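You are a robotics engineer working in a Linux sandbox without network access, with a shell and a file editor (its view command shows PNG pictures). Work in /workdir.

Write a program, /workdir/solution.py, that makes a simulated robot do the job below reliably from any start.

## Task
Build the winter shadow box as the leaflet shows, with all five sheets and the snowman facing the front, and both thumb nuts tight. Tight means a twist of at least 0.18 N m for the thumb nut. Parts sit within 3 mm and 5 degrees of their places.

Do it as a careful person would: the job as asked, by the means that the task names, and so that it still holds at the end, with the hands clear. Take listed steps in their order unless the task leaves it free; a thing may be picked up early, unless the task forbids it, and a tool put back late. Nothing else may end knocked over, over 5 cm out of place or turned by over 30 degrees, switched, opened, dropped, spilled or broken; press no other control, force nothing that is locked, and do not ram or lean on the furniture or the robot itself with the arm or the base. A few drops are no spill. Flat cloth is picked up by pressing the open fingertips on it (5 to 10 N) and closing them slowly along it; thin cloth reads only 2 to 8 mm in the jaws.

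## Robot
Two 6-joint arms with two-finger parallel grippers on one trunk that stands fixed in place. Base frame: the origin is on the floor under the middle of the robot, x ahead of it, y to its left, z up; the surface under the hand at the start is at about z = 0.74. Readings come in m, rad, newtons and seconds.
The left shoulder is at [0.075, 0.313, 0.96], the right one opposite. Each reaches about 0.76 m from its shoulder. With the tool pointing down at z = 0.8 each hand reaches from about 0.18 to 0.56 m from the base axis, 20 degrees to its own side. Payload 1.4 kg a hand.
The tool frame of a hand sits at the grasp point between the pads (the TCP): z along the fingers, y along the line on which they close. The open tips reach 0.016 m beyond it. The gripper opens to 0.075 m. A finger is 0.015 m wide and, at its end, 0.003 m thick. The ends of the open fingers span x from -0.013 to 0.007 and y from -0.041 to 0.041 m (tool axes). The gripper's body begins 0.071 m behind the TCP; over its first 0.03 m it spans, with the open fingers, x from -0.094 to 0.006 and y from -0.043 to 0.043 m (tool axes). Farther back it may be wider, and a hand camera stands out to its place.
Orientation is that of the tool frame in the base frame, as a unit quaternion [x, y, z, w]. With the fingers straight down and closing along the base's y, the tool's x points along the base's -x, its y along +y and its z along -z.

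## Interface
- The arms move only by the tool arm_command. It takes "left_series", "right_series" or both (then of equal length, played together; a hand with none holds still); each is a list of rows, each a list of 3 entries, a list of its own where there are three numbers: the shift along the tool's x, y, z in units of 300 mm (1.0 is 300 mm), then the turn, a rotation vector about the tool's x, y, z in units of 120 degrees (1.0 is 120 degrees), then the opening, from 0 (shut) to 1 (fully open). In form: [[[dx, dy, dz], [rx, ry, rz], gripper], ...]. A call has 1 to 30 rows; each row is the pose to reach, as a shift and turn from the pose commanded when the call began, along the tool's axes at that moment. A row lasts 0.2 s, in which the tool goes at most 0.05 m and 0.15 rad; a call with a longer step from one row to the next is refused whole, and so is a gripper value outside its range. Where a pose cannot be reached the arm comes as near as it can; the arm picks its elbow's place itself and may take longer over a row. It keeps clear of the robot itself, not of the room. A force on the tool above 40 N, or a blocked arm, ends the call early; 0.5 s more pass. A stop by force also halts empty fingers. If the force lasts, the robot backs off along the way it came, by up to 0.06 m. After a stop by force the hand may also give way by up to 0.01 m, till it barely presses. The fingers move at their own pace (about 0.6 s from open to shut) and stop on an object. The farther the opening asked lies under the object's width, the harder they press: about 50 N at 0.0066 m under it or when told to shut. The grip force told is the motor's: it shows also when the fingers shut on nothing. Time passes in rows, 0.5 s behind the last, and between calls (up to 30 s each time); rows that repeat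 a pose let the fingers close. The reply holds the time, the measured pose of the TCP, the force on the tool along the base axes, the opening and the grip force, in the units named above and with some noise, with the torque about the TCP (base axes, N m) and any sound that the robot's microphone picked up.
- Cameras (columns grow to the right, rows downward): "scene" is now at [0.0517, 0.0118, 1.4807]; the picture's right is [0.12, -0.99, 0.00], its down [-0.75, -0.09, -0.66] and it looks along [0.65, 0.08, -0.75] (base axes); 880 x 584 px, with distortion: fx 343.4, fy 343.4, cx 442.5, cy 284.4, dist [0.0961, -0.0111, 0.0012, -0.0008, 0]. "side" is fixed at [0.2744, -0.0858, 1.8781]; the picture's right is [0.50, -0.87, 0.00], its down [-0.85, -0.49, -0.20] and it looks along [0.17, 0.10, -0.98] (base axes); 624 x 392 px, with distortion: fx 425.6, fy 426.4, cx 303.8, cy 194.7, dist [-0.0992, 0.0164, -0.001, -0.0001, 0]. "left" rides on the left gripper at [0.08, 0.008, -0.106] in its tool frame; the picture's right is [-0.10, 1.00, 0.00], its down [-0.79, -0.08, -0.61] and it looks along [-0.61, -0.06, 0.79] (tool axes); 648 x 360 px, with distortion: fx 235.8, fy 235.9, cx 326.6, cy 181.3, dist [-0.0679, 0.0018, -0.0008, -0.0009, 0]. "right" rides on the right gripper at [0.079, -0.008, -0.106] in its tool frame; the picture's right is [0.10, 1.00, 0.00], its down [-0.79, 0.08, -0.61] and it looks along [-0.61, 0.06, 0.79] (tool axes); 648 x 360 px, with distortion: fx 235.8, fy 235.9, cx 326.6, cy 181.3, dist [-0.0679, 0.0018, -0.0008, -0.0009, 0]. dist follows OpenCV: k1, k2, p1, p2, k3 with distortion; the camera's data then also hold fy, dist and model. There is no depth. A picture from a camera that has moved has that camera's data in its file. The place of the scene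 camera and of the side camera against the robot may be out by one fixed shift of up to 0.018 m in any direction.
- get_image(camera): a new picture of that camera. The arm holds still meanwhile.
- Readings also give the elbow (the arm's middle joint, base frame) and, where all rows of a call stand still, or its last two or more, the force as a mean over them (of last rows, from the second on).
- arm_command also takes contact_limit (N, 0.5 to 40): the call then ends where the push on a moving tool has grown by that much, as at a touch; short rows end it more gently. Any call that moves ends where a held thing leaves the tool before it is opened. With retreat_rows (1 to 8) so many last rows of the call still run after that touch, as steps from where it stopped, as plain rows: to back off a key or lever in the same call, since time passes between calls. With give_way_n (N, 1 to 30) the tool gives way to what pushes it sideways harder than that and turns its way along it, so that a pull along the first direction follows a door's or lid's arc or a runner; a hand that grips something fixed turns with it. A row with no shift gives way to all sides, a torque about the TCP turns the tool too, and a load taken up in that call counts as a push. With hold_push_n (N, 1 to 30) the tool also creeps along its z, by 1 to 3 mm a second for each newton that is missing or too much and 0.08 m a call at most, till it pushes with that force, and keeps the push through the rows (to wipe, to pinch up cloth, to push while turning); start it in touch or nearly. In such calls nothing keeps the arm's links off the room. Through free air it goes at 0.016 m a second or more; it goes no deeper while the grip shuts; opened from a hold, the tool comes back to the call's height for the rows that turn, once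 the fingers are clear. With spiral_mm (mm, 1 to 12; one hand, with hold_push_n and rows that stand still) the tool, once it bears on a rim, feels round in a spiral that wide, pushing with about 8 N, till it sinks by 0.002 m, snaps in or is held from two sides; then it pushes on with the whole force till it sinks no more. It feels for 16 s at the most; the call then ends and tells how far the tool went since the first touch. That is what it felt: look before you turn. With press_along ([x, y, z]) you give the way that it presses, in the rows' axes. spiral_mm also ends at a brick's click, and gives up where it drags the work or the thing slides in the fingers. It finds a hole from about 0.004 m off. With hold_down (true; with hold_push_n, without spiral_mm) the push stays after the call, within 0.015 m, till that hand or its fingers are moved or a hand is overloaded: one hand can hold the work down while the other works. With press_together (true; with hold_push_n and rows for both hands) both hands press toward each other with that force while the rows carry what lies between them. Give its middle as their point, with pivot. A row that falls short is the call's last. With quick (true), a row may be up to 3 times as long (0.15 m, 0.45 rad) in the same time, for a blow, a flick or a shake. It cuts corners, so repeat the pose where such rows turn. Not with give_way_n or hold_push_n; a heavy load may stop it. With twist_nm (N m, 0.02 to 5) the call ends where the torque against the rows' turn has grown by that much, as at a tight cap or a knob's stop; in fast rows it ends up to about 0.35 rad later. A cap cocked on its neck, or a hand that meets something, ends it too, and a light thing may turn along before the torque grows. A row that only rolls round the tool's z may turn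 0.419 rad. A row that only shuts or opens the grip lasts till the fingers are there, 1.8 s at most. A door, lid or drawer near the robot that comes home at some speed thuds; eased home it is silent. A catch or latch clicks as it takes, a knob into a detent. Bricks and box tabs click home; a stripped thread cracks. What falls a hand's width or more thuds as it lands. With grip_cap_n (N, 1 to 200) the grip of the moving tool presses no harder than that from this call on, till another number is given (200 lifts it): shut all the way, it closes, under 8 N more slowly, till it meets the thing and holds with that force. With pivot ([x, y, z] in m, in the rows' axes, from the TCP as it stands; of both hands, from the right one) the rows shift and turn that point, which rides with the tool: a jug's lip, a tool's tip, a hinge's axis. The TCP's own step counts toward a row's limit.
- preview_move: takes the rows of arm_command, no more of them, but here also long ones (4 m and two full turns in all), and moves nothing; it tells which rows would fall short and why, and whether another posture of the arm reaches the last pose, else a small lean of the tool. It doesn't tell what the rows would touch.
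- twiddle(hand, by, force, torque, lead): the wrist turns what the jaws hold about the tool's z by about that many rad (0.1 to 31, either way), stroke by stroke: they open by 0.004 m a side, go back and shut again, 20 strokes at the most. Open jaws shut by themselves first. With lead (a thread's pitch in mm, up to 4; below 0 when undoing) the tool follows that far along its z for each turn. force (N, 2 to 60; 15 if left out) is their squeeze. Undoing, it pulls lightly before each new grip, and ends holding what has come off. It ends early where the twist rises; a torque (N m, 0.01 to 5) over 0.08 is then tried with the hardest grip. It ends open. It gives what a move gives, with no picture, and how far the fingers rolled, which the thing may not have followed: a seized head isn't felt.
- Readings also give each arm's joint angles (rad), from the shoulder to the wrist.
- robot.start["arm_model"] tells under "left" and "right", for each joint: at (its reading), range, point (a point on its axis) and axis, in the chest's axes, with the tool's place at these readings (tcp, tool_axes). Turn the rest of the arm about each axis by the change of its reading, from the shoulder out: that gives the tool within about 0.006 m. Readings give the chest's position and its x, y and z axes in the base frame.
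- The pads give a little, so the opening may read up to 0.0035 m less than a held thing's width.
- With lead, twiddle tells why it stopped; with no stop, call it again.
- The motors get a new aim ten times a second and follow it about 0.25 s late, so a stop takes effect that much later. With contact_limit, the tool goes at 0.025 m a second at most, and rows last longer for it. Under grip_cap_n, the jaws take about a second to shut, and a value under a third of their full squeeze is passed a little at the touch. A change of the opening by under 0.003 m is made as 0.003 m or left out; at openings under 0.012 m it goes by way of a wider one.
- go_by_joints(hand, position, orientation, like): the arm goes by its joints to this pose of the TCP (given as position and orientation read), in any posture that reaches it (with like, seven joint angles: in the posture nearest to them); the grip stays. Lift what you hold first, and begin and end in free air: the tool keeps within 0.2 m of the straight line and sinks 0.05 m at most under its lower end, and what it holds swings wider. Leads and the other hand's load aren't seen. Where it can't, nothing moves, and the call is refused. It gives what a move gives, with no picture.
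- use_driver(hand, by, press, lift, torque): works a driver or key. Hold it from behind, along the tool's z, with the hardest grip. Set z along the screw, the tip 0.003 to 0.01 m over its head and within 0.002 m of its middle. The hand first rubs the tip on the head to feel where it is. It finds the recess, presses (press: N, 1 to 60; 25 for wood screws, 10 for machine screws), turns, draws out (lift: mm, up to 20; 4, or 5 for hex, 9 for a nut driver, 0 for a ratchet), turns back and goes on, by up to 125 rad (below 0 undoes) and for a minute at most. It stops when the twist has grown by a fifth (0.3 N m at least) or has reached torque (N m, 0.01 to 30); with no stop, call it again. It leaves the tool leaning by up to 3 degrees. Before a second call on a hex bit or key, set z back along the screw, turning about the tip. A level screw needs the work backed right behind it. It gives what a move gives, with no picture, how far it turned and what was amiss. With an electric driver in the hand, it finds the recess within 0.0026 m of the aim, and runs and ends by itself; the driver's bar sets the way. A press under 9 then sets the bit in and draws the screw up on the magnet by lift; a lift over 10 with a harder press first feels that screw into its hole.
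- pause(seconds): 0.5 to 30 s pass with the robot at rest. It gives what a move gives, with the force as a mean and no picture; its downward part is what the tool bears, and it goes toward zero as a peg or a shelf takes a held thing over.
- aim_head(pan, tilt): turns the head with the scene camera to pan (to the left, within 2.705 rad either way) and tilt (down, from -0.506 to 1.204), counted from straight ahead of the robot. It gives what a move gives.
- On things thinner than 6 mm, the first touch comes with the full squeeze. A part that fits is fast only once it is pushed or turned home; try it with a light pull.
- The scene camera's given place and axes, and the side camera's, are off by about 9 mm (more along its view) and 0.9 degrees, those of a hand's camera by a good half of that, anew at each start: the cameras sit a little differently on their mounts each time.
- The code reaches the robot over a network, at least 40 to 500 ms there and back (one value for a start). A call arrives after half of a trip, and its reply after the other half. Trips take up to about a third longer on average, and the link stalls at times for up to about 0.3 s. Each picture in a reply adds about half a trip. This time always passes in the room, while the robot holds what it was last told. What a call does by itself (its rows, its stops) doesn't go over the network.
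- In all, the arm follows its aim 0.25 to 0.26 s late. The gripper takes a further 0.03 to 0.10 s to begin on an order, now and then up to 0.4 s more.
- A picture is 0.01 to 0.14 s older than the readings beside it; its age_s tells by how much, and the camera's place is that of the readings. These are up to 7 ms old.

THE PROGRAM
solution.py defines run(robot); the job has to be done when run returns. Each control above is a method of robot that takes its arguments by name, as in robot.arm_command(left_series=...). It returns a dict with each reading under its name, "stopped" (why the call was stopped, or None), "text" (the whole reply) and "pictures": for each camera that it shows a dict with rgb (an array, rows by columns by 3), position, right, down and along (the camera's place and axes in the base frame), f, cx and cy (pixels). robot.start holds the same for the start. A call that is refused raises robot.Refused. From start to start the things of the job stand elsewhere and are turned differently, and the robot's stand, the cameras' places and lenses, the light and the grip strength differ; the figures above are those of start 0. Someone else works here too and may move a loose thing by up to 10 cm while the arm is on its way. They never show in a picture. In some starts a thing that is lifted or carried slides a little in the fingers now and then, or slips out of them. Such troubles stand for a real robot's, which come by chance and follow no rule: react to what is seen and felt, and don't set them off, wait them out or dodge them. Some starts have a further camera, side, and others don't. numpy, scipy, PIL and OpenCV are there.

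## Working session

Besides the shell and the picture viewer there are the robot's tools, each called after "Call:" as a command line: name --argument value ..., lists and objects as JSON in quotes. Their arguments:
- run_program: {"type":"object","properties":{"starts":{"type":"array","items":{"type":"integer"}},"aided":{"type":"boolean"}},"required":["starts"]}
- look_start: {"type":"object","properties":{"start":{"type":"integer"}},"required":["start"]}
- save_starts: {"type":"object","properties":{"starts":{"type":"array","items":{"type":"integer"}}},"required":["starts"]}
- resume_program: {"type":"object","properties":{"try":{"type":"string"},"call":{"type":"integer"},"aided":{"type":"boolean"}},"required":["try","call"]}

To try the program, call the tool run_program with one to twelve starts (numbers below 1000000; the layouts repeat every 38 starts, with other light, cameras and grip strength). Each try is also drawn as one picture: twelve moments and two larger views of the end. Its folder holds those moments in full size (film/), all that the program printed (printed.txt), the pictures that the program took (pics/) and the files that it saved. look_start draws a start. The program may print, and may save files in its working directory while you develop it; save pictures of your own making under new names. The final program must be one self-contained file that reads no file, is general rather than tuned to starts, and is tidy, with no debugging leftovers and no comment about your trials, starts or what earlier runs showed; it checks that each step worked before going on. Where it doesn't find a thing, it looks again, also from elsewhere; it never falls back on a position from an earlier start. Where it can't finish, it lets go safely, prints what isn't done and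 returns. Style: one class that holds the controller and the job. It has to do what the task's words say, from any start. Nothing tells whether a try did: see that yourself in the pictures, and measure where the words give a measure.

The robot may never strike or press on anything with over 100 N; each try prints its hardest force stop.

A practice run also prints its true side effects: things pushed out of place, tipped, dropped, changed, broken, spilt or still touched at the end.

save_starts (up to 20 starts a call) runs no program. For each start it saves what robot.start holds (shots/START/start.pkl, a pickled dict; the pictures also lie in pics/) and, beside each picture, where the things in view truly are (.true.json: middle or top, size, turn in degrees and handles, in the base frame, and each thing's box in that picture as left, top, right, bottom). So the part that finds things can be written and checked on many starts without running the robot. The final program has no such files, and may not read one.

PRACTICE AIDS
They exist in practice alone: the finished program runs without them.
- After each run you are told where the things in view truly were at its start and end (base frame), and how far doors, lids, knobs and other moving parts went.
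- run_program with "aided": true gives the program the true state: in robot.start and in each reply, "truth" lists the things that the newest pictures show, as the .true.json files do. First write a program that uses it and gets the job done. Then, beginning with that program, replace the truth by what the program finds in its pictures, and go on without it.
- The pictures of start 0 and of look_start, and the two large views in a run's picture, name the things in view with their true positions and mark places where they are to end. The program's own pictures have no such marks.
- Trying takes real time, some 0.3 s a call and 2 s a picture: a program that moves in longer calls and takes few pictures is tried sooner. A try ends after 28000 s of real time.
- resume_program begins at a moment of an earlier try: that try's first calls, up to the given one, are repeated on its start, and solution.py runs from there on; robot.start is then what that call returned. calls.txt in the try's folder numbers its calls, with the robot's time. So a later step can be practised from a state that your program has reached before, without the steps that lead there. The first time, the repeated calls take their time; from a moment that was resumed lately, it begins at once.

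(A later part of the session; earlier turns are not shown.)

View /workdir/v/a.png

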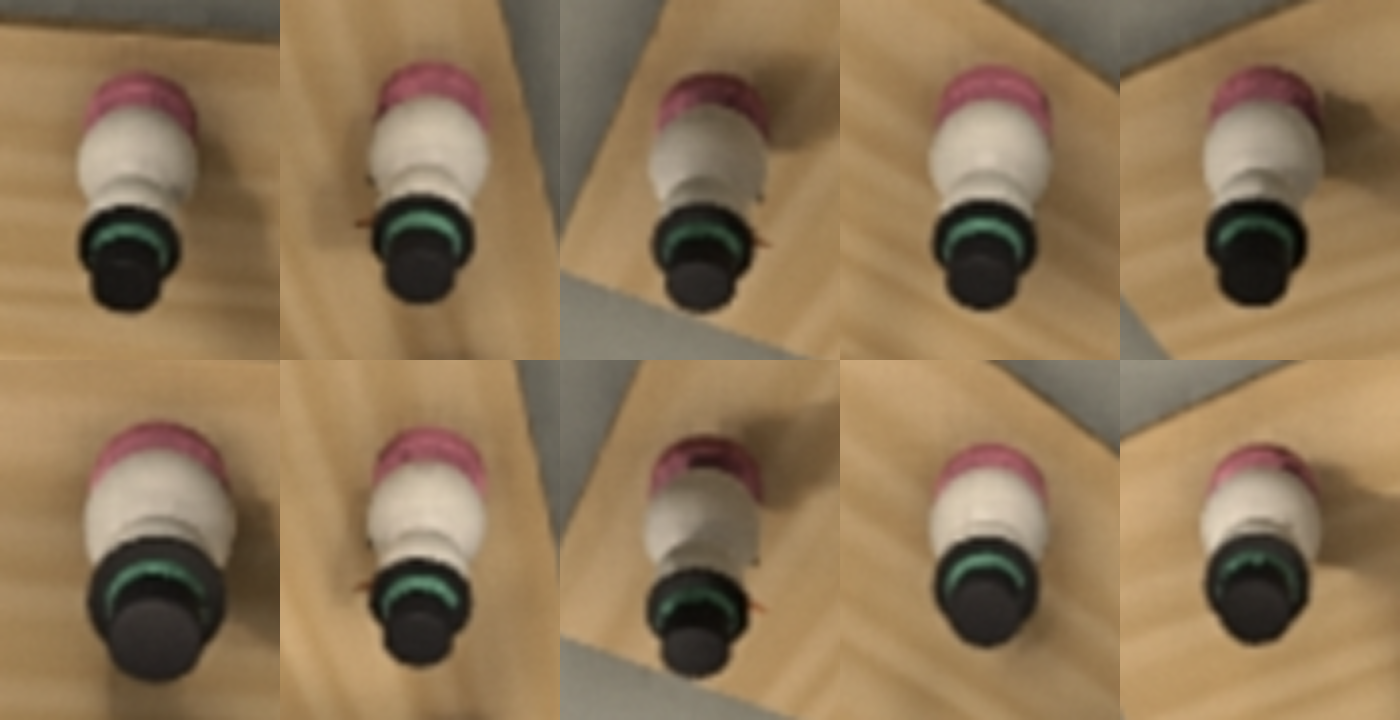

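```bash
cd /workdir && cat src/h_plan.py src/i_handle.py
```

```text
    # ------------------------------------------------------------ planning

    def where(self, name):
        thing = self.things[name]
        return (self.box if thing.hand is None else self.tool(thing.hand)) @ thing.pose

    def put(self, name, T, hand=None):
        """Notes where a thing is: against the box, or against the hand that holds it."""
        self.things[name] = SimpleNamespace(pose=inv(self.box if hand is None else self.tool(hand)) @ T, hand=hand)

    def held(self, hand):
        return next((name for name, thing in self.things.items() if thing.hand == hand), None)

    def solids(self, *skipped, fixed=(*FRAME_SOLIDS, *BOARD_SOLIDS)):
        """The box, the board and all known things."""
        solids = moved_solids(self.box, fixed)
        for name in self.things.keys() - set(skipped):
            solids += moved_solids(self.where(name), PARTS[name].solids)
        return solids

    def obstacles(self, *skipped):
        """The solids, the studs and rings, the table, the robot's chest, and the zone in which the leaflet stands."""
        fittings = [solid((x - r, y - r, 0), (x + r, y + r, top), self.box, 1) for places, r, top in
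                    ((STUDS, 0.003, STUD_TOP), (RINGS.values(), 0.016, RING_TOP)) for x, y in places]
        return self.solids(*skipped) + fittings + BODY + [
            solid((-1, -1, 0), (2, 1, self.table), scale=1),
            solid((min(self.back, 1), -1, 0), (2, 1, self.table + 0.3), scale=1)]

    def surroundings(self, hand):
        """All that a hand must keep clear of, with the other arm as it stands."""
        other = OTHER[hand]
        joints = skeleton(other, self.joints(other))[1]
        arm = [solid((-45,) * 3, (45,) * 3, pose(p)) for p in np.linspace(joints[2], joints[3], 4)]
        return self.obstacles(self.held(hand)) + arm + [solid((-100, -50, -220), (110, 50, 20), self.tool(other))]

    def clearance(self, hand, q, opening, solids, load=None):
        """The gap that the arm leaves at true joint angles q; load holds points that ride with the tool."""
        T, joints, _ = skeleton(hand, q)
        points, room = hand_points(hand, round(opening / MM))
        if load is not None:
            points, room = np.vstack([points, load]), np.r_[room, np.zeros(len(load))]
        links = np.vstack([np.linspace(joints[2], joints[3], 5), joints[4]])
        points, room = apply(self.mount(hand), np.vstack([apply(T, points), links])), np.r_[room, [0.045] * 6]
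        solids = near(points[:-3] if joints[3, 2] > 0.95 else points, solids, 0.03)
        return min(0.03, distance(points, room, solids)) if solids else 0.03

    def load(self, hand):
        name = self.held(hand)
        return name and solid_points(moved_solids(self.things[name].pose, PARTS[name].solids))

    def room_at(self, hand, poses, opening, solids):
        """The least of the clearances at some tool poses; far below zero if one is out of reach."""
        if min(self.reserve(hand, T) for T in poses) < 0:
            return -1.0
        return min(self.clearance(hand, self.solve(hand, T), opening, solids) for T in poses)

    def within_reach(self, hand, T):
        """T, with the fingers leaning ahead as far as the wrist needs to get there."""
        pinch = apply(T, PINCH)
        across = unit(np.cross(pinch - SHOULDER * [1, SIDE[hand], 1], [0, 0, 1]))
        poses = [pose(pinch, rotv(lean * DEG * across) @ T[:3, :3]) @ pose(-PINCH) for lean in range(0, 26, 2)]
        return next((T for T in poses if self.reserve(hand, T) > 0.03), poses[-1])

    def leg(self, hand, a, b, straight, shares):
        """Joint angles at some shares of the way from a to b, going by the joints or on a straight line."""
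        if not straight:
            return [a + (b - a) * share for share in shares]
        A, B = forward(hand, a), forward(hand, b)
        shift, spin = B[:3, 3] - A[:3, 3], logm(A[:3, :3].T @ B[:3, :3])
        return [inverse(hand, pose(A[:3, 3] + share * shift, A[:3, :3] @ rotv(share * spin))) for share in shares]

    def route(self, hand, goal, margin):
        """The legs of a way to a tool pose that keeps a margin wherever its ends allow it."""
        solids, load, opening = self.surroundings(hand), self.load(hand), self.opening(hand)
        first, last = self.joints(hand), self.solve(hand, goal)
        ends = [(q, self.clearance(hand, q, opening, solids, load)) for q in (first, last)]

        def free(a, b, straight=False):
            for q in self.leg(hand, a, b, straight, np.linspace(0, 1, 2 + int(length(a, b) / 0.012))):
                needed = min(gap - 0.002 + (0.0 if straight else 0.15 * length(q, end)) for end, gap in ends)
                if self.clearance(hand, q, opening, solids, load) < min(margin, needed):
                    return False
            return True

        def exits(q):
            T = self.tool(hand, q)
            poses = [shifted(T, dz=up) @ pose((0, 0, -back)) for up, back in
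                     ((0.04, 0), (0, 0.05), (0.04, 0.04), (0.08, 0), (0.06, 0.1), (0.14, 0), (0.13, 0.08))]
            ways = [self.solve(hand, T) for T in poses if self.reserve(hand, T) > 0]
            return [q] + [way for way in ways if free(q, way, True)]

        if free(first, last):
            return [(first, last, False)]
        outs, ins = exits(first), exits(last)
        for a, b in sorted(itertools.product(outs, ins), key=lambda pair: length(first, *pair, last)):
            if free(a, b):
                return [(first, a, True), (a, b, False), (b, last, True)]
        vias = [(first + last) / 2 + self.random.normal([0, -0.35, -0.1, 0, 0, 0], 0.3) for _ in range(40)]
        for via in sorted(vias, key=lambda via: length(first, via, last)) + [self.solve(hand, self.home(hand))]:
            if slack(via) > 0.1 and self.clearance(hand, via, opening, solids, load) > margin:
                a, b = (next((q for q in side[::-1][:4] if free(q, via)), None) for side in (outs, ins))
                if a is not None and b is not None:
                    return [(first, a, True), (a, via, False), (via, b, False), (b, last, True)]
        return None

    def travel(self, hand, goal):
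        """Moves a hand through free air to a pose."""
        for _ in range(3):
            legs = self.route(hand, goal, 0.018) or self.route(hand, goal, 0.007)
            if not legs:
                break
            pace, path = 0.03 if self.held(hand) else 0.05, [legs[0][0]]
            for a, b, straight in (leg for leg in legs if length(*leg[:2]) > 0):
                count = 2 + int(max(length(a, b) * (1.6 if straight else 1.0), np.abs(b - a).max() / 2) / pace)
                path += self.leg(hand, a, b, straight, eased(count))
            if self.drive({hand: path[1:] + path[-1:]}):
                return
            aside = self.solve(hand, shifted(self.tool(hand), 0.01, 0.02 * SIDE[hand], 0.02))
            if self.clearance(hand, aside, self.opening(hand), self.surroundings(hand), self.load(hand)) > 0.007:
                self.drive({hand: [aside] * 2})
        raise Blocked(f"the {hand} hand finds no free way to {goal[:3, 3].round(3)}")

    def home(self, hand):
        return pose((0.24, 0.42 * SIDE[hand], self.table + 0.27), aim(0.4 * SIDE[hand]))

    def park(self, hand):
        if np.linalg.norm(self.tool(hand)[:3, 3] - self.home(hand)[:3, 3]) > 0.03:
            self.travel(hand, self.home(hand))

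    def viewpoint(self, hand, point, yaw, elevation, reach, below=12 * DEG):
        """A tool pose from which the camera sees a point from that direction, below the middle of its picture."""
        R = aim(yaw, 90 * DEG - elevation - 37.7 * DEG + below)
        sight = rz(yaw) @ [math.cos(elevation), 0, -math.sin(elevation)]
        return pose(point - reach * sight - R @ self.eye(hand)[:3, 3], R)

    def look_at(self, hand, point, yaw=0.0, elevation=55 * DEG, reach=0.19, skipped=()):
        """Brings a hand's camera as near to the wished viewpoint as is free, and takes a picture."""
        solids, screens = self.surroundings(hand), self.solids(*skipped)
        choices = itertools.product(np.arange(-6, 7) * 20 * DEG, np.array([0, -12, 12, -24, 24]) * DEG, (0, 0.04, 0.09, 0.15))
        for turn, rise, back in sorted(choices, key=lambda c: abs(c[0]) + 1.5 * abs(c[1]) + 6 * c[2]):
            T = self.viewpoint(hand, point, yaw + turn, elevation + rise, reach + back)
            if self.room_at(hand, [T], self.opening(hand), solids) > 0.02:
                sight = np.linspace(point, (T @ self.eye(hand))[:3, 3], 30)[2:]
                if distance(sight, 0.0, screens) > 0.004:
                    self.travel(hand, T)
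                    return self.snap(hand)
        raise Blocked(f"the {hand} hand cannot look at {point.round(3)}")

    # ------------------------------------------------------------ picking and placing

    def grasps(self, name, at):
        """Ways to grip a thing that is at a given pose: a cost, the tool's pose, and the width between the pads.

        A way costs the more, the more it is like one that has been tried on the thing before.
        """
        part, circle_yaws, along, up = PARTS[name], np.arange(-12, 12) * 15 * DEG, 0.0, 0.0
        if part is SHEET:
            ways = [(heading(at) + s * 90 * DEG, part.width, 0.0) for s in (1, -1)]
            pitches, along = {25: 0.0, 35: 0.1, 15: 0.2, 45: 0.5}, 0.01
        elif part is ROOF:
            ways = [(heading(at) + k * 90 * DEG, 18 * MM if k % 2 else 34.4 * MM, 0.3 * (k % 2)) for k in range(4)]
            pitches = {15: 0.0, 25: 0.05, 0: 0.1, 35: 0.3}
        elif part is NUT:
            ways, pitches = [(yaw, part.width, 0.0) for yaw in circle_yaws], {0: 0.0, 15: 0.1, 28: 0.2, 40: 0.4, 47: 0.9}
        elif lies(at):
            ways = [(heading(at, 2) + (turn + skew) * DEG, part.width + abs(skew) * 0.3 * MM, abs(skew) / 10)
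                    for turn in (0, 180) for skew in (0, -20, 20)]
            pitches, up = dict.fromkeys((44, 39, 24, 12, 0, -15, -30), 0.0), 0.0015
        else:
            ways = [(yaw, part.width, 1.0 if part is SNOWMAN and abs(math.sin(yaw - heading(at))) > 0.85 else 0.0)
                    for yaw in circle_yaws]
            pitches = {25: 0.0, 35: 0.05, 12: 0.05, 45: 0.3, 0: 0.2}
        waist = apply(at, (0, along, part.waist)) + [0, 0, up]
        grasps = [(cost + extra, pose(waist + [0, 0, 0.003 * (part is NUT and pitch > 0)], aim(yaw, pitch * DEG))
                   @ pose(-PINCH), width) for yaw, width, cost in ways for pitch, extra in pitches.items()]
        tried = [T for other, T in self.tried if other == name and np.linalg.norm(T[:3, 3] - waist) < 0.03]
        return [(cost + sum(max(0.0, 0.6 - np.linalg.norm(logm(T[:3, :3].T @ old[:3, :3]))) for old in tried), T, width)
                for cost, T, width in grasps]

    @staticmethod
    def backed(T, gap):
        """The tool pose drawn back from T, both upward and along the fingers."""
        return pose(gap * unit(np.array([0, 0, 1.0]) - T[:3, 2])) @ T

    def rate(self, hand, poses, width, solids):
        """The cost of using a hand at these poses with a thing between its pads, and the opening to use there."""
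        reserve = min(self.reserve(hand, T) for T in poses)
        for gap in (0.018, 0.011) if reserve > 0 else ():
            room = self.room_at(hand, poses, width + gap, solids)
            if room > 0.0015:
                q = self.solve(hand, poses[0])
                stretch = max(0.0, 0.9 - q[2]) + 0.1 * abs(q[5]) + 0.3 * max(0.0, abs(q[4] - math.pi / 2) - 0.7)
                return stretch + 3 * max(0.0, 0.15 - reserve) + 100 * max(0.0, 0.006 - room) + 30 * (0.018 - gap), width + gap
        return math.inf, None

    def plan(self, name, at, goals, rise=0.03, first_fit=False):
        """The cheapest way to carry a thing from a pose to one of some goals with one grip.

        A goal is a cost, a pose, and whether the thing may be turned about the upright there.
        """
        best, part = SimpleNamespace(cost=math.inf), PARTS[name]
        obstacles = self.obstacles(name)
        for (cost, T, width), hand in itertools.product(sorted(self.grasps(name, at), key=lambda g: g[0]), SIDE):
            if cost >= best.cost or self.reserve(hand, T) < 0:
                continue
            pick_cost, opening = None, None
            for goal_cost, goal, end in sorted(self.endings(hand, part, inv(at) @ T, goals), key=lambda e: e[0])[:12]:
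                if pick_cost is None:
                    poses = [T, self.backed(T, 0.025), self.backed(T, 0.05), shifted(T, dz=0.03)]
                    pick_cost, opening = self.rate(hand, poses, width, obstacles)
                if cost + pick_cost + goal_cost >= best.cost:
                    break
                end_cost, release = self.rate(hand, [end, self.backed(end, 0.04), shifted(end, dz=rise)],
                                              width - 0.004, obstacles)
                if cost + pick_cost + goal_cost + end_cost < best.cost:
                    best = SimpleNamespace(cost=cost + pick_cost + goal_cost + end_cost, hand=hand, grasp=inv(at) @ T,
                                           width=width, opening=opening, goal=inv(self.box) @ goal, release=release, rise=rise, final=False)
                    if first_fit:
                        return best
        return best if best.cost < math.inf else None

    def endings(self, hand, part, grasp, goals):
        """The poses of thing and tool, within a hand's reach, in which a grasp can end at the goals."""
        for cost, goal, any_turn in goals:
            R = goal[:3, :3] @ grasp[:3, :3]
            if abs(R[2, 1]) > 0.12:
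                continue
            pitch = math.atan2(-R[2, 0], -R[2, 2])
            lean = 0.0 if lies(goal) else max(0.0, -38 * DEG - pitch)
            if pitch > (30 if part is NUT and goal[2, 3] > self.table + WALL_TOP else 50) * DEG or lean > 24 * DEG:
                continue
            stance = pose((0, 0, 12.6 * MM * math.sin(lean)), rotv(-lean * R[:, 1]) @ goal[:3, :3])
            for turn in np.arange(18) * 20 * DEG if any_turn else (0.0,):
                T = pose(goal[:3, 3], rz(turn)) @ stance
                if self.reserve(hand, T @ grasp) > 0:
                    askew = abs(wrap(heading(T) - math.pi)) if part is SNOWMAN and self.face_known else 0.0
                    yield cost + 3 * lean + 0.1 * abs(self.solve(hand, T @ grasp)[5]) + 0.5 * askew, T, T @ grasp

    def take(self, name, plan):
        """Grips a thing as planned, looking at it on the way, and lifts it."""
        hand, part = plan.hand, PARTS[name]
        self.park(OTHER[hand])
        self.grip(hand, plan.opening)
        expected = self.where(name)
        self.tried.append((name, expected @ plan.grasp))
        self.travel(hand, self.backed(expected @ plan.grasp, 0.05))
        for gap in (0.022, 0.0):
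            view = self.snap(hand)
            if not self.refit(name, view):
                raise Moved(name)
            change = untwist(inv(expected) @ self.where(name))
            if np.linalg.norm(change[:3]) > 0.009 or np.linalg.norm(change[3:]) > 0.2:
                self.tried.pop()
                raise Moved()
            goal = self.level(self.where(name) @ plan.grasp, expected @ plan.grasp)
            miss = self.approach(hand, self.backed(goal, gap), 0.0023 + gap / 4)
        print("DBG at grasp", untwist(inv(goal) @ self.tool(hand))*1000)
        width = self.grip(hand, 0.0, 50) if miss < 0.0045 else 0.0
        print("DBG gripped", width, untwist(inv(goal) @ self.tool(hand))*1000)
        if not plan.width - 0.0037 < width < plan.width + 0.003 and not (name in FIGURES and 0.02 < width < 0.033):
            self.grip(hand, plan.opening)
            self.straight(hand, self.backed(goal, 0.05))
            raise Moved(name)
        grip = inv(self.tool(hand)) @ self.where(name)
        waist = apply(grip, (0, 0, part.waist))
        if part is SHEET:
            square = rotv(np.cross(grip[:3, 0], [0, np.sign(grip[1, 0]), 0]))
            grip = pose(waist, square) @ pose(-waist) @ grip
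        grip[1, 3] -= waist[1]
        plan.origin, self.arms[hand].plan = self.things[name].pose, plan
        self.put(name, self.tool(hand) @ grip, hand)
        if not part.own:
            self.refit_held(name, self.snap(hand), resting=True)
        self.straight(hand, shifted(self.tool(hand), dz=0.03), 0.006)

    def approach(self, hand, goal, tolerance):
        """Moves the fingers forward to a pose, coming again while they end beside it. Tells how far off they end."""
        aimed = goal
        for k in range(4):
            if k:
                self.straight(hand, self.backed(aimed, 0.02), 0.008)
            self.straight(hand, aimed, 0.006)
            miss = apply(goal, PINCH) - apply(self.tool(hand), PINCH)
            print("DBG approach", miss*1000)
            if np.linalg.norm(miss * [1, 1, 0.6]) < tolerance:
                break
            aimed = pose(0.4 * miss.clip(-0.005, 0.005)) @ aimed
        return np.linalg.norm(miss)

    @staticmethod
    def level(T, planned):
        """T with the planned tilt: turned from the plan about the upright alone."""
        turn = heading(T, 1) - heading(planned, 1)
        return pose(apply(T, PINCH), rz(turn) @ planned[:3, :3]) @ pose(-PINCH)

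    def fetch(self, name, make_plan):
        """Takes a thing in hand by a plan that is made anew whenever the thing turns out to be elsewhere."""
        for _ in range(6):
            plan = make_plan()
            if plan is None:
                raise Trouble(f"no hand can carry the {name} from where it is")
            print("DBG plan", name, round(plan.cost,2), plan.hand, round(plan.opening,3), plan.goal[:3,3]*1000, dbg_angles(self.where(name) @ plan.grasp), dbg_angles(plan.goal @ plan.grasp))
            try:
                self.take(name, plan)
                return plan
            except Moved as moved:
                if moved.args:
                    self.find(name)
                if moved.args and name not in SLOTS:
                    self.examine(name)
        raise Trouble(f"the {name} cannot be gripped")

    def tool_over(self, name, plan, height):
        """The tool pose that holds a thing at some height over its goal."""
        part, grip, goal = PARTS[name], self.things[name].pose, self.box @ plan.goal
        if not part.own and not (name == "snowman" and plan.final):
            goal = closest_twin(part, goal, goal @ plan.grasp @ grip)
        return shifted(goal, dz=height) @ inv(grip)

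    def hover(self, name, plan, height, exact=True):
        """Carries a held thing to a small height over its goal, and looks how it sits in the hand."""
        hand = plan.hand
        self.travel(hand, self.tool_over(name, plan, plan.rise))
        view = self.snap(hand)
        self.sight_box(view)
        view.pose = self.tool(hand) @ self.eye(hand)
        from_head = [self.overview()] if name in SLOTS else []
        self.refit_held(name, view, *(other for other in from_head if other.anchored))
        self.straight(hand, self.tool_over(name, plan, height), 0.005)
        if exact:
            self.settle(hand, self.tool_over(name, plan, height), self.things[name].pose[:3, 3])
        print("DBG hover", untwist(inv(self.box @ plan.goal) @ self.where(name))*1000)

    def lower(self, name, plan, height, force, step=0.004):
        """Lowers a held thing to some height over its goal. Tells how far above that it has stopped."""
        self.straight(plan.hand, self.tool_over(name, plan, height), step, force=[0, 0, -force])
        print("DBG lowered", untwist(inv(self.box @ plan.goal) @ self.where(name))*1000)
        return self.where(name)[2, 3] - (self.box @ plan.goal)[2, 3] - height

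    def rest_and_measure(self, name, plan, spots):
        """Rests a held thing on the freest of some spots, where a picture shows exactly how it sits in the hand.

        Tells at which height it is seen there.
        """
        hand, obstacles = plan.hand, self.obstacles(name)
        trials = [SimpleNamespace(**{**vars(plan), "goal": spot}) for spot in spots]
        trial = max(trials, key=lambda trial: self.room_at(
            hand, [self.tool_over(name, trial, height) for height in (0, plan.rise)], self.opening(hand), obstacles))
        self.hover(name, trial, 0.008, exact=False)
        self.lower(name, trial, -0.003, 1.0)
        view = self.snap(hand)
        self.sight_box(view)
        self.put(name, self.grounded(PARTS[name], self.where(name), view.pose[:3, 3]), hand)
        self.refit_held(name, view, resting=True)
        self.straight(hand, self.within_reach(hand, self.tool_over(name, trial, plan.rise)), 0.006)
        return self.seen_height(name, view)

    def seen_height(self, name, view=None):
        """The height of a held thing, as told by where the box shows to the camera of its hand."""
        thing = self.things[name]
        if view is None:
            view = self.snap(thing.hand)
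            self.sight_box(view)
        print("DBG seen height", round((view.pose @ inv(self.eye(thing.hand)) @ thing.pose)[2, 3] * 1000 - 871, 1))
        return (view.pose @ inv(self.eye(thing.hand)) @ thing.pose)[2, 3]

    def insert(self, name, plan, above, below, tolerance, looks_right=lambda: True):
        """Lowers a held thing between two heights over its seat; while it stops too high, tries again a little aside."""
        goal, count = plan.goal, 20 if name in NUTS else 8
        for radius, angle in [(0, 0)] * 2 + [(0.9 * math.sqrt(k), 2.4 * k) for k in range(1, count)]:
            plan.goal = shifted(goal, radius * MM * math.cos(angle), radius * MM * math.sin(angle))
            self.hover(name, plan, above)
            if self.lower(name, plan, below, 2.5) < tolerance and looks_right():
                plan.goal = goal
                return
            self.straight(plan.hand, shifted(self.tool(plan.hand), dz=above - below), 0.005)
        raise Trouble(f"the {name} does not go into its place")

    def hangs_upright(self, name):
        """Looks whether a held thing has not been tipped in the fingers."""
        self.refit_held(name, self.snap(self.things[name].hand))
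        return self.where(name)[2, 2] > math.cos(9 * DEG)

    def let_go(self, hand, opening, back=0.045):
        name, here = self.held(hand), self.tool(hand)
        self.straight(hand, here)
        if name:
            self.put(name, self.where(name))
        self.grip(hand, opening)
        self.straight(hand, self.backed(here, back), 0.008)

    def free_spots(self, name):
        """Places on the board with room round them, each with a cost."""
        solids = self.solids(name, fixed=FRAME_SOLIDS[1:])
        places = [(x, y) for x in range(-96, 30, 15) for y in (131, *range(-340, -130, 15))] + [(-98, 0)]
        spots = []
        for x, y in places:
            T = self.box @ pose((x * MM, y * MM, BOARD_TOP))
            gap = distance(apply(T, [(0, 0, 0.005), (0, 0, 0.02)]), 0.0, solids)
            if gap > 0.036 and (name in NUTS or y):
                spots.append((20 * max(0.0, 0.07 - gap) + np.linalg.norm(T[:2, 3] - self.where(name)[:2, 3]), T))
        spaced = []
        for cost, T in sorted(spots, key=lambda spot: spot[0]):
            if all(np.linalg.norm(T - other) > 0.03 for _, other in spaced):
                spaced.append((cost, T))
        return spaced

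    def plan_aside(self, name, good=lambda T: True):
        """A plan that stands a thing on a free spot that is good; failing that, one that lays it down handier."""
        at, part, spots = self.where(name), PARTS[name], self.free_spots(name)
        plans = (self.plan(name, at, [(cost, T, True)]) for cost, T in spots if good(T))
        best = min(itertools.islice(filter(None, plans), 3), key=lambda plan: plan.cost, default=None)
        if best or not lies(at):
            return best
        for (_, spot), turn in itertools.product(spots, (150, 180, 120, 210, 240)):
            R = rz(turn * DEG - heading(at, 2)) @ at[:3, :3]
            T = pose(spot[:3, 3] + np.r_[-R[:2, 2] * part.height / 2, part.lying[1]], R)
            if distance(solid_points(moved_solids(T, part.solids)), 0.0, self.solids(name, fixed=FRAME_SOLIDS)) > 0.015:
                plan = self.plan(name, at, [(0.0, T, False)])
                if plan and self.plan(name, T, [(0.0, spot, True)], first_fit=True):
                    return plan
        return None

    def set_aside(self, name, plan):
        """Puts a held thing down at its plan's goal, and looks how it has come to rest."""
        self.hover(name, plan, 0.008, exact=False)
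        self.lower(name, plan, 0.0, 1.0)
        self.let_go(plan.hand, plan.release)
        if not lies(plan.goal):
            self.put(name, self.box @ pose((*plan.goal[:2, 3], BOARD_TOP), rz(heading(plan.goal))))
        self.examine(name)

    def bring(self, name, seats, rise):
        """Takes a thing in a grip that serves for one of its seats, first putting it aside as often as that needs.

        The seats are poses against the box.
        """
        def to_seat(at, first_fit=False):
            goals = [(0.0, self.box @ seat, name != "snowman" and not PARTS[name].own) for seat in seats]
            return self.plan(name, at, goals, rise=rise, first_fit=first_fit)

        def make_plan():
            plan = None if lies(self.where(name)) else to_seat(self.where(name))
            if plan:
                plan.final = True
            return plan or self.plan_aside(name, lambda T: to_seat(T @ pose(R=rz(math.pi)), True))

        for _ in range(5):
            plan = self.fetch(name, make_plan)
            if plan.final:
                return plan
            self.set_aside(name, plan)
        raise Trouble(f"the {name} cannot be brought into a grip that serves")
```

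```bash
cd /workdir && cat src/j_job.py src/z_run.py mk.py
```

```text
    # ------------------------------------------------------------ the job

    def prepare(self):
        """Finds the box and all parts, and calibrates both arms against the box."""
        for hand in SIDE:
            self.park(hand)
        for pan in (0.0, -0.3, 0.3):
            self.note(self.robot.aim_head(pan=pan, tilt=1.0))
            view = self.snap("scene")
            if self.find_box(view) and self.sight_box(view) and self.find_sheets(view):
                break
        else:
            raise Trouble("the box and its sheets are nowhere to be seen")
        self.back = self.box[0, 3] + BOARD_HIGH[0]
        for name in ("roof", *FIGURES, *NUTS):
            self.find_in(view, name)
        for hand, s in SIDE.items():
            self.grip(hand, JAW)
            calibrated = self.calibrate_eye(hand)
            seen = 0
            for yaw, elevation, reach in ((20, 50, 0.33), (60, 60, 0.3), (-10, 35, 0.3), (35, 70, 0.28), (80, 45, 0.3),
                                          (70, 30, 0.46), (10, 55, 0.27), (45, 40, 0.27)):
                view = self.look_at(hand, apply(self.box, (-0.01, 0, 0.05)), -s * yaw * DEG, elevation * DEG, reach)
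                seen += self.sight_box(view, search=True)
                calibrated = calibrated or self.calibrate_eye(hand)
                if seen == 6:
                    break
            if seen < 3 or not calibrated:
                raise Trouble(f"the {hand} hand's camera cannot be calibrated")
            self.park(hand)
        self.back = self.box[0, 3] + BOARD_HIGH[0] + 0.01
        self.home_of_box = self.box
        self.lost = [name for name in PARTS if name not in self.things]
        return True

    def move_both(self, goals, force=None):
        """Moves both hands at once, in straight lines and about as far each; force holds what each is to exert."""
        count = max(len(between(self.tool(hand), goals[hand], 0.008, 0.04)) for hand in SIDE)
        shares = np.arange(1, count + 2).clip(max=count) / count
        paths = {hand: self.leg(hand, self.joints(hand), self.solve(hand, goals[hand]), True, shares) for hand in SIDE}
        return self.drive(paths, force and {hand: [force[hand]] * len(shares) for hand in SIDE})

    def haul(self, starts, ways, press):
        """Slides the board with both hands, which go level ways from their starts, pressing down a little.

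        The aims keep one step ahead of the slower hand, and each hand's force grows as long as it lags.
        """
        step, share = 0.012 / max(map(np.linalg.norm, ways.values())), 0.0
        force = {hand: 3.5 * unit(way) - [0, 0, press] for hand, way in ways.items()}
        for k in range(int(2 / step) + 16):
            made = {hand: apply(self.tool(hand), PINCH) - apply(starts[hand], PINCH) for hand in SIDE}
            least = min(made[hand] @ way / (way @ way) for hand, way in ways.items())
            if least > 1 - 0.6 * step:
                break
            print("DBG haul", k, round(least, 2), [((share * ways[h] - made[h])*1000).round(1).tolist() for h in SIDE], [f.round(1).tolist() for f in force.values()]) if k % 2 == 0 else 0
            for hand, way in ways.items():
                force[hand] = np.clip(force[hand] + (share * way - made[hand]) * [80, 60, 0], -14, 14)
            shares = np.linspace(share, np.clip(least + 1.3 * step, share, min(1.0, share + step)), 3)[1:]
            paths = {hand: [self.solve(hand, pose(s * way) @ starts[hand]) for s in shares] for hand, way in ways.items()}
            if not self.drive(paths, {hand: [force[hand]] * 2 for hand in SIDE}):
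                break
            share = shares[-1]
        self.move_both({hand: self.tool(hand) for hand in SIDE}, {hand: [0, 0.7 * s, 0] for hand, s in SIDE.items()})

    def find_board_again(self, expected):
        """After the board has been slid to about a known pose, lifts the hands away and has them look where it is."""
        self.state[48:] = *expected[:2, 3], heading(expected)
        self.loosen_box(0.005, 0.02)
        for hand in SIDE:
            self.straight(hand, self.within_reach(hand, shifted(self.tool(hand), dz=0.09)))
            self.park(hand)
        for _ in range(2):
            seen = 0
            for hand, s in SIDE.items():
                for yaw in (20, 60):
                    view = self.look_at(hand, apply(self.box, (0, 0, 0.06)), -s * yaw * DEG, 60 * DEG, 0.27, PARTS)
                    seen += self.sight_box(view, search=True)
                self.park(hand)
            if seen > 1:
                return
            self.find_box(self.snap("scene"))
        raise Trouble("the box is not found again")

    def draw_board_near(self):
        """Pulls the board, by the frame's walls, to where the hands reach all of the box from above."""
        shift = WORK_X - self.box[0, 3]
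        for hand in SIDE:
            self.park(hand)
        for hand in SIDE:
            self.grip(hand, 0.046)
            self.travel(hand, self.off_wall(hand, self.wall_grips()[hand]))
            self.sight_box(self.snap(hand))
        self.move_both(self.wall_grips())
        held = [0.018 < self.grip(hand, 0.0, 40) < 0.026 for hand in SIDE]
        before = {hand: self.tool(hand) for hand in SIDE}
        if all(held):
            self.haul(before, dict.fromkeys(SIDE, np.array([shift - 0.004, 0, 0])), 2.0)
        slid = np.mean([apply(self.tool(hand), PINCH) - apply(before[hand], PINCH) for hand in SIDE], 0)
        for hand in SIDE:
            self.grip(hand, 0.05)
        self.move_both({hand: self.off_wall(hand, self.tool(hand)) for hand in SIDE})
        self.find_board_again(shifted(self.box, *slid[:2]))
        self.find("roof", *FIGURES, *NUTS)

    @staticmethod
    def off_wall(hand, T):
        """A tool pose just clear of a wall that is gripped at T, with the wrist turned away from the other arm."""
        R = rx(-SIDE[hand] * 5 * DEG) @ rz(-SIDE[hand] * 9 * DEG) @ T[:3, :3]
        return pose(apply(T, PINCH) + [-0.035, 0.004 * SIDE[hand], 0.015], R) @ pose(-PINCH)

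    def wall_grips(self):
        return {hand: self.box @ pose((WALL_FRONT + 0.014, s * WALL_MIDDLE, 0.05), aim(0, 42 * DEG)) @ pose(-PINCH)
                for hand, s in SIDE.items()}

    def hinders_pull(self, name):
        """Whether a loose thing would be swept along, might topple off the board, or is in the hands' way."""
        T, part = self.where(name), PARTS[name]
        solids, x, y = moved_solids(T, part.solids), *apply(inv(self.box), T[:3, 3])[:2]
        if lies(T) or x < BOARD_LOW[0] + 0.011 or y < BOARD_LOW[1] + 0.011:
            movers = moved_solids(self.box, BOARD_SOLIDS[:1]) + moved_solids(self.where("roof"), ROOF.solids)
            points = solid_points(solids)
            if any(distance(points + [way, 0, 0], 0.0, movers) < 0.015
                   for way in np.linspace(0, self.box[0, 3] - WORK_X, 12)):
                return True
        return any(self.clearance(hand, self.solve(hand, T), 0.05, solids) < 0.008
                   for hand, grip in self.wall_grips().items() for T in (grip, self.off_wall(hand, grip)))

    def bring_box_near(self):
        """Clears the board's way and pulls it near. Tells whether the box then stands where the work is done."""
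        for _ in range(8):
            if self.box[0, 3] < WORK_X + 0.015:
                return True
            name = next((name for name in FIGURES + NUTS if self.hinders_pull(name)), None)
            if name:
                self.examine(name)
                self.set_aside(name, self.fetch(name, lambda: self.plan_aside(name)))
            else:
                self.mark("cleared")  # DBG
                self.draw_board_near()
        return False

    @staticmethod
    def edge_pushes(box):
        """The tool poses in which the shut fingertips stand on the table and bear on the board's front edge."""
        return {hand: box @ pose((BOARD_LOW[0] - 0.003, s * 0.18, 0.001), ry(-5 * DEG) @ aim(-s * 90 * DEG))
                @ pose((0, 0, -0.016)) for hand, s in SIDE.items()}

    def push_board_back(self):
        """Pushes the board, by its front edge, to where it was found."""
        for _ in range(3):
            starts, goals = self.edge_pushes(shifted(self.box, dx=-0.008)), self.edge_pushes(self.home_of_box)
            ways = {hand: goals[hand][:3, 3] - starts[hand][:3, 3] for hand in SIDE}
            if max(way[0] for way in ways.values()) < 0.02:
                return
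            for hand in SIDE:
                self.park(hand)
                self.grip(hand, 0.0, 20)
            for hand, T in starts.items():
                self.travel(hand, shifted(T, dx=-0.004, dz=0.03))
                self.straight(hand, T, 0.006, force=[0, 0, -1.0])
                print("DBG touch", (self.tool(hand) - T)[:3, 3]*1000)
                starts[hand] = shifted(T, dz=self.tool(hand)[2, 3] - T[2, 3] + 0.0025)
            self.haul(starts, ways, 0.3)
            left, right = (apply(self.tool(hand), (0, 0, 0.016)) for hand in SIDE)
            edge = pose((*(left + right)[:2] / 2, self.table), rz(math.atan2(right[0] - left[0], left[1] - right[1])))
            self.move_both({hand: shifted(self.tool(hand), dx=-0.012, dz=0.012) for hand in SIDE})
            self.find_board_again(edge @ pose((0.003 - BOARD_LOW[0], 0, 0)))
            print("DBG pushed", untwist(inv(self.home_of_box) @ self.box)*1000)

    def sits(self, name):
        """Whether a part's noted pose is that of its seat."""
        T, seat = self.things[name].pose, SEATS[name][0]
        print("DBG sits", name, (T[:3, 3] - seat[:3, 3])*1000, self.dbg_error(name))
        return np.linalg.norm(T[:3, 3] - seat[:3, 3]) < 0.0045 and not lies(T)

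    def figure_sits(self, name, tolerance=3 * DEG):
        """Whether a figure stands in its ring, the snowman facing the front; None if it cannot be made out."""
        verdict, turns = None, []
        for yaw in (0, 20, -20):
            view = self.close_view(name, yaw * DEG, 40 * DEG)
            if not self.refit(name, view):
                continue
            if self.sits(name) and name != "snowman":
                return True
            if self.sits(name) and self.read_face(view, 45 * DEG):
                turns.append(wrap(heading(self.things[name].pose) - math.pi))
                if abs(np.mean(turns)) < tolerance:
                    return True
            verdict = False
        self.face_known = self.face_known and (name != "snowman" or bool(turns))
        return verdict

    def fit_figure(self, name):
        self.examine(name)
        if self.sits(name) and self.figure_sits(name):
            return True
        plan = self.bring(name, SEATS[name], 0.03)
        self.insert(name, plan, 0.011, 0.001, 0.003, lambda: self.hangs_upright(name))
        self.lower(name, plan, 0.0, 2.0)
        self.let_go(plan.hand, plan.release)
        return self.figure_sits(name)

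    def fit_sheet(self, name):
        if self.sits(name):
            return True
        plan = self.bring(name, SEATS[name], 0.118)
        self.straight(plan.hand, self.within_reach(plan.hand, shifted(self.tool(plan.hand), dz=0.1)))
        self.insert(name, plan, 0.107, 0.085, 0.006)
        if all(self.lower(name, plan, 0.0, force, 0.008) > 0.004 for force in (3.0, 7.0, 12.0)):
            raise Trouble(f"the {name} sheet sticks in its slot")
        self.let_go(plan.hand, 0.012)
        self.put(name, self.box @ SEATS[name][0])
        view = self.snap(plan.hand)
        self.sight_box(view)
        if not self.refit(name, view):
            self.find(name)
        if self.sits(name):
            self.put(name, self.box @ SEATS[name][0])
        return self.sits(name)

    def roof_sits(self):
        """Measures how the roof lies on the frame, which the sightings of the box rely on from then on."""
        self.roof_known = False
        self.roof_known = any(self.inspect("roof", yaw * DEG, 45 * DEG, 0.26) and self.sits("roof") for yaw in (0, 25))
        return self.roof_known

    def fit_roof(self, name):
        if self.sits(name) and self.roof_sits():
            return True
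        plan = self.bring(name, SEATS[name], 0.04)
        self.insert(name, plan, 0.023, 0.008, 0.004)
        if all(self.lower(name, plan, 0.0, force) > 0.003 for force in (3.0, 7.0, 12.0)):
            raise Trouble("the roof sticks on the studs")
        self.let_go(plan.hand, plan.release)
        return self.roof_sits()

    def on_stud(self, name):
        return np.linalg.norm(self.things[name].pose[:3, 3] - SEATS[name][0][:3, 3]) < 0.011

    def height_on_stud(self, name):
        """Looks from the side how far over the roof a nut sits on its stud; it is endless if the nut is not there."""
        for yaw in (None, 0.0):
            view, seat = self.close_view(name, yaw, 30 * DEG), self.box @ SEATS[name][0]
            fit = max((fit_pose([view], NUT.outline, shifted(seat, dz=up), [0.0007, 0.0007, 0.004, 0.02, 0.02, 1e-4],
                                self.solids(name), reaches=(5, 4, 3, 2, 2)) for up in (0, PERCH)),
                      key=lambda fit: fit.match)
            offset = fit.pose[:3, 3] - seat[:3, 3]
            print("DBG on stud", round(fit.match, 2), fit.count, offset*1000, self.dbg_error(name, fit.pose))
            if fit.match > 0.65 and np.linalg.norm(offset[:2]) < 0.004:
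                return offset[2]
        return math.inf

    def fit_nut(self, name):
        """Sets a nut over its stud, where it sinks as far as the thread, and screws it down."""
        if not self.on_stud(name):
            self.examine(name)
        if not self.on_stud(name):
            plan = self.bring(name, SEATS[name], 0.028)
            inward = -np.sign(plan.goal[1, 3])
            roof = self.rest_and_measure(name, plan, [shifted(plan.goal, x * MM, inward * y * MM)
                                                      for x, y in ((-18, 22), (18, 22), (0, 28), (-28, 4), (28, 4))])
            self.insert(name, plan, 0.0155, PERCH - 0.001, 0.0032, lambda: self.seen_height(name) < roof + PERCH + 0.0023)
            self.let_go(plan.hand, plan.release)
        self.put(name, self.box @ shifted(SEATS[name][0], dz=PERCH))
        if self.height_on_stud(name) == math.inf:
            self.find(name)
            return False
        self.screw_down(name)
        self.roof_sits()
        return self.height_on_stud(name) < PERCH / 2

    def over_stud(self, name, height, yaw):
        """The upright tool pose that grips a nut which is at some height on its stud."""
        return pose(apply(self.box @ SEATS[name][0], (0, 0, height + 0.0105)), aim(yaw)) @ pose(-PINCH)

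    def stroke_range(self, name, hand):
        """The yaws from which and to which a hand can turn a nut clockwise in one go."""
        reached = [min(self.reserve(hand, self.over_stud(name, height, yaw)) for height in (0, 0.008)) > 0.02
                   for yaw in STROKE_YAWS]
        runs = [[yaw for yaw, _ in run] for good, run in itertools.groupby(zip(STROKE_YAWS, reached), lambda pair: pair[1])
                if good]
        run = max(runs, key=len, default=[0.0])
        spare = max(0.0, run[-1] - run[0] - 3.7) / 2
        return run[-1] - spare, run[0] + spare

    def roll(self, hand, name, height, start, end, push=0.0, **options):
        """Turns a hand about a stud. Tells whether it came to the end."""
        yaws = np.linspace(start, end, 1 + math.ceil(abs(end - start) / 0.135))
        path = [self.solve(hand, self.over_stud(name, height, yaw)) for yaw in (*yaws[1:], end)]
        return self.drive({hand: path}, {hand: [np.array([0, 0, -push])] * len(path)}, **options)

    def yaw(self, hand, near_to):
        return near_to + wrap(heading(self.tool(hand), 1) - math.pi / 2 - near_to)

    def screw_down(self, name):
        """Turns a nut down its thread, stroke by stroke, and tightens it."""
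        hand = max(SIDE, key=lambda hand: np.subtract(*self.stroke_range(name, hand))
                   + SIDE[hand] * (self.box @ SEATS[name][0])[1, 3])
        (start, end), height = self.stroke_range(name, hand), PERCH
        print("DBG strokes", hand, round(start/DEG), round(end/DEG))
        if start - end < 1.0:
            raise Trouble(f"no hand can turn the {name}")
        self.park(OTHER[hand])
        self.grip(hand, 0.044)
        self.travel(hand, self.within_reach(hand, self.over_stud(name, height + 0.025, start)))
        self.sight_box(self.snap(hand))
        self.straight(hand, self.over_stud(name, height, start), 0.006)
        tight = False
        for _ in range(math.ceil(60 / (start - end))):
            if not 0.02 < self.grip(hand, 0.0) < 0.028:
                break
            free = self.roll(hand, name, height, start, end, 1.5, twist_nm=0.25)
            print("DBG stroke", free, self.reading[hand + "_ft_torque"], self.reading[hand + "_ft_force"], round(self.opening(hand),4), untwist(inv(self.over_stud(name, height, end)) @ self.tool(hand))[:3]*1000)
            if not free or self.reading[hand + "_ft_torque"][2] > 0.2:
                tight = self.tighten(hand, name, height, end)
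            yaw = self.yaw(hand, (start + end) / 2)
            height = max(0.0, height - THREAD_PITCH * (start - yaw) / (2 * math.pi))
            self.straight(hand, self.tool(hand))
            self.grip(hand, 0.04)
            if tight:
                break
            self.roll(hand, name, height, yaw, start)
        self.grip(hand, 0.044)
        self.put(name, self.box @ shifted(SEATS[name][0], dz=0.0 if tight else PERCH))
        self.straight(hand, self.within_reach(hand, shifted(self.tool(hand), dz=0.03)), 0.006)
        if not tight:
            raise Trouble(f"the {name} does not come tight")

    def tighten(self, hand, name, height, end):
        """Turns a gripped nut on in small steps, as far as the stroke's end. Tells whether it is tight.

        The torque that is read includes the wrist's friction; the pads slip at about 0.55 N m.
        """
        yaw, torques = self.yaw(hand, end + 1.8), [0.0]
        while len(torques) < 16 and yaw > end - 0.03 and min(torques[-2:]) < 0.4:
            yaw -= 3 * DEG
            self.roll(hand, name, height, yaw + 3 * DEG, yaw, 1.5)
            torques.append(self.reading[hand + "_ft_torque"][2])
        print("DBG torques", torques)
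        return sorted(torques + [0.0])[-2] > (0.33 if len(torques) == 16 else 0.399)

    def insist(self, step, *arguments):
        """Repeats a step until it tells that it has worked; each time the hands are emptied and lost things found first."""
        for _ in range(6):
            try:
                self.empty_hands()
                self.find()
                if step(*arguments):
                    return
            except Trouble as trouble:
                print(f"Starting over: {trouble}")
                traceback.print_exc(file=__import__("sys").stdout)  # DBG
        self.lost = []
        raise Trouble(" ".join(["giving up the step:", *step.__name__.split("_"), *arguments]))

    def complete(self, name):
        self.insist(self.fit_figure if name in FIGURES else self.fit_sheet if name in SLOTS
                    else self.fit_nut if name in NUTS else self.fit_roof, name)
        self.done.append(name)

    def empty_hands(self):
        """Returns what the hands hold to where it was taken from, and opens fingers that are shut on anything else."""
        for hand, arm in self.arms.items():
            name, plan = self.held(hand), arm.plan
            if name:
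                plan.goal, plan.rise, plan.final = plan.origin, 0.03, False
                self.hover(name, plan, 0.018, exact=name in SLOTS)
                self.lower(name, plan, 0.0, 1.5)
                self.let_go(hand, plan.opening)
            elif arm.jaw == 0:
                self.grip(hand, self.opening(hand) + 0.016)

    def attempt(self, step, *arguments):
        """Runs a step. Tells whether it came to its end, and says why if not."""
        try:
            step(*arguments)
            return True
        except Exception as trouble:
            print(f"{step.__name__.replace('_', ' ')} failed: {trouble}")
            traceback.print_exc(file=__import__("sys").stdout)  # DBG
            return False

    def build(self):
        self.insist(self.prepare)
        self.mark("prepared")  # DBG
        self.insist(self.bring_box_near)
        self.mark("pulled")  # DBG
        for name in SEATS:
            self.complete(name)
            self.mark(name)  # DBG

    def check_figures(self):
        for name in FIGURES:
            if name in self.done and self.figure_sits(name, 4.5 * DEG) is False:
                self.done.remove(name)
                self.complete(name)

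    def work(self):
        self.attempt(self.build)
        self.attempt(self.empty_hands)
        if self.home_of_box is not None:
            self.attempt(self.push_board_back)
            self.attempt(self.check_figures)
        for hand in SIDE:
            self.attempt(self.park, hand)
        missing = [name for name in SEATS if name not in self.done]
        print("Not done: " + ", ".join(missing) if missing else "The shadow box is built and both nuts are tight.")


def run(robot):
    ShadowBoxBuilder(robot).work()
import sys,glob,re,base64,zlib
src=''.join(open(f).read() for f in sorted(glob.glob('/workdir/src/[a-y]_*.py')))
if sys.argv[1]=='final':
    src=''.join(l for l in src.splitlines(True) if 'DBG' not in l)+open('/workdir/src/z_run.py').read()
else:
    st,call=None,0
    if len(sys.argv)>2:
        call=int(sys.argv[3]); st=base64.b64encode(zlib.compress(open(f'/workdir/runs/{sys.argv[2]}/state_{call}.pkl','rb').read())).decode()
    src+=open('/workdir/dev.py').read()+f'STATE={st!r}\nCALL={call}\n'+open(sys.argv[1]).read()
compile(src,'solution.py','exec'); open('/workdir/solution.py','w').write(src)
```

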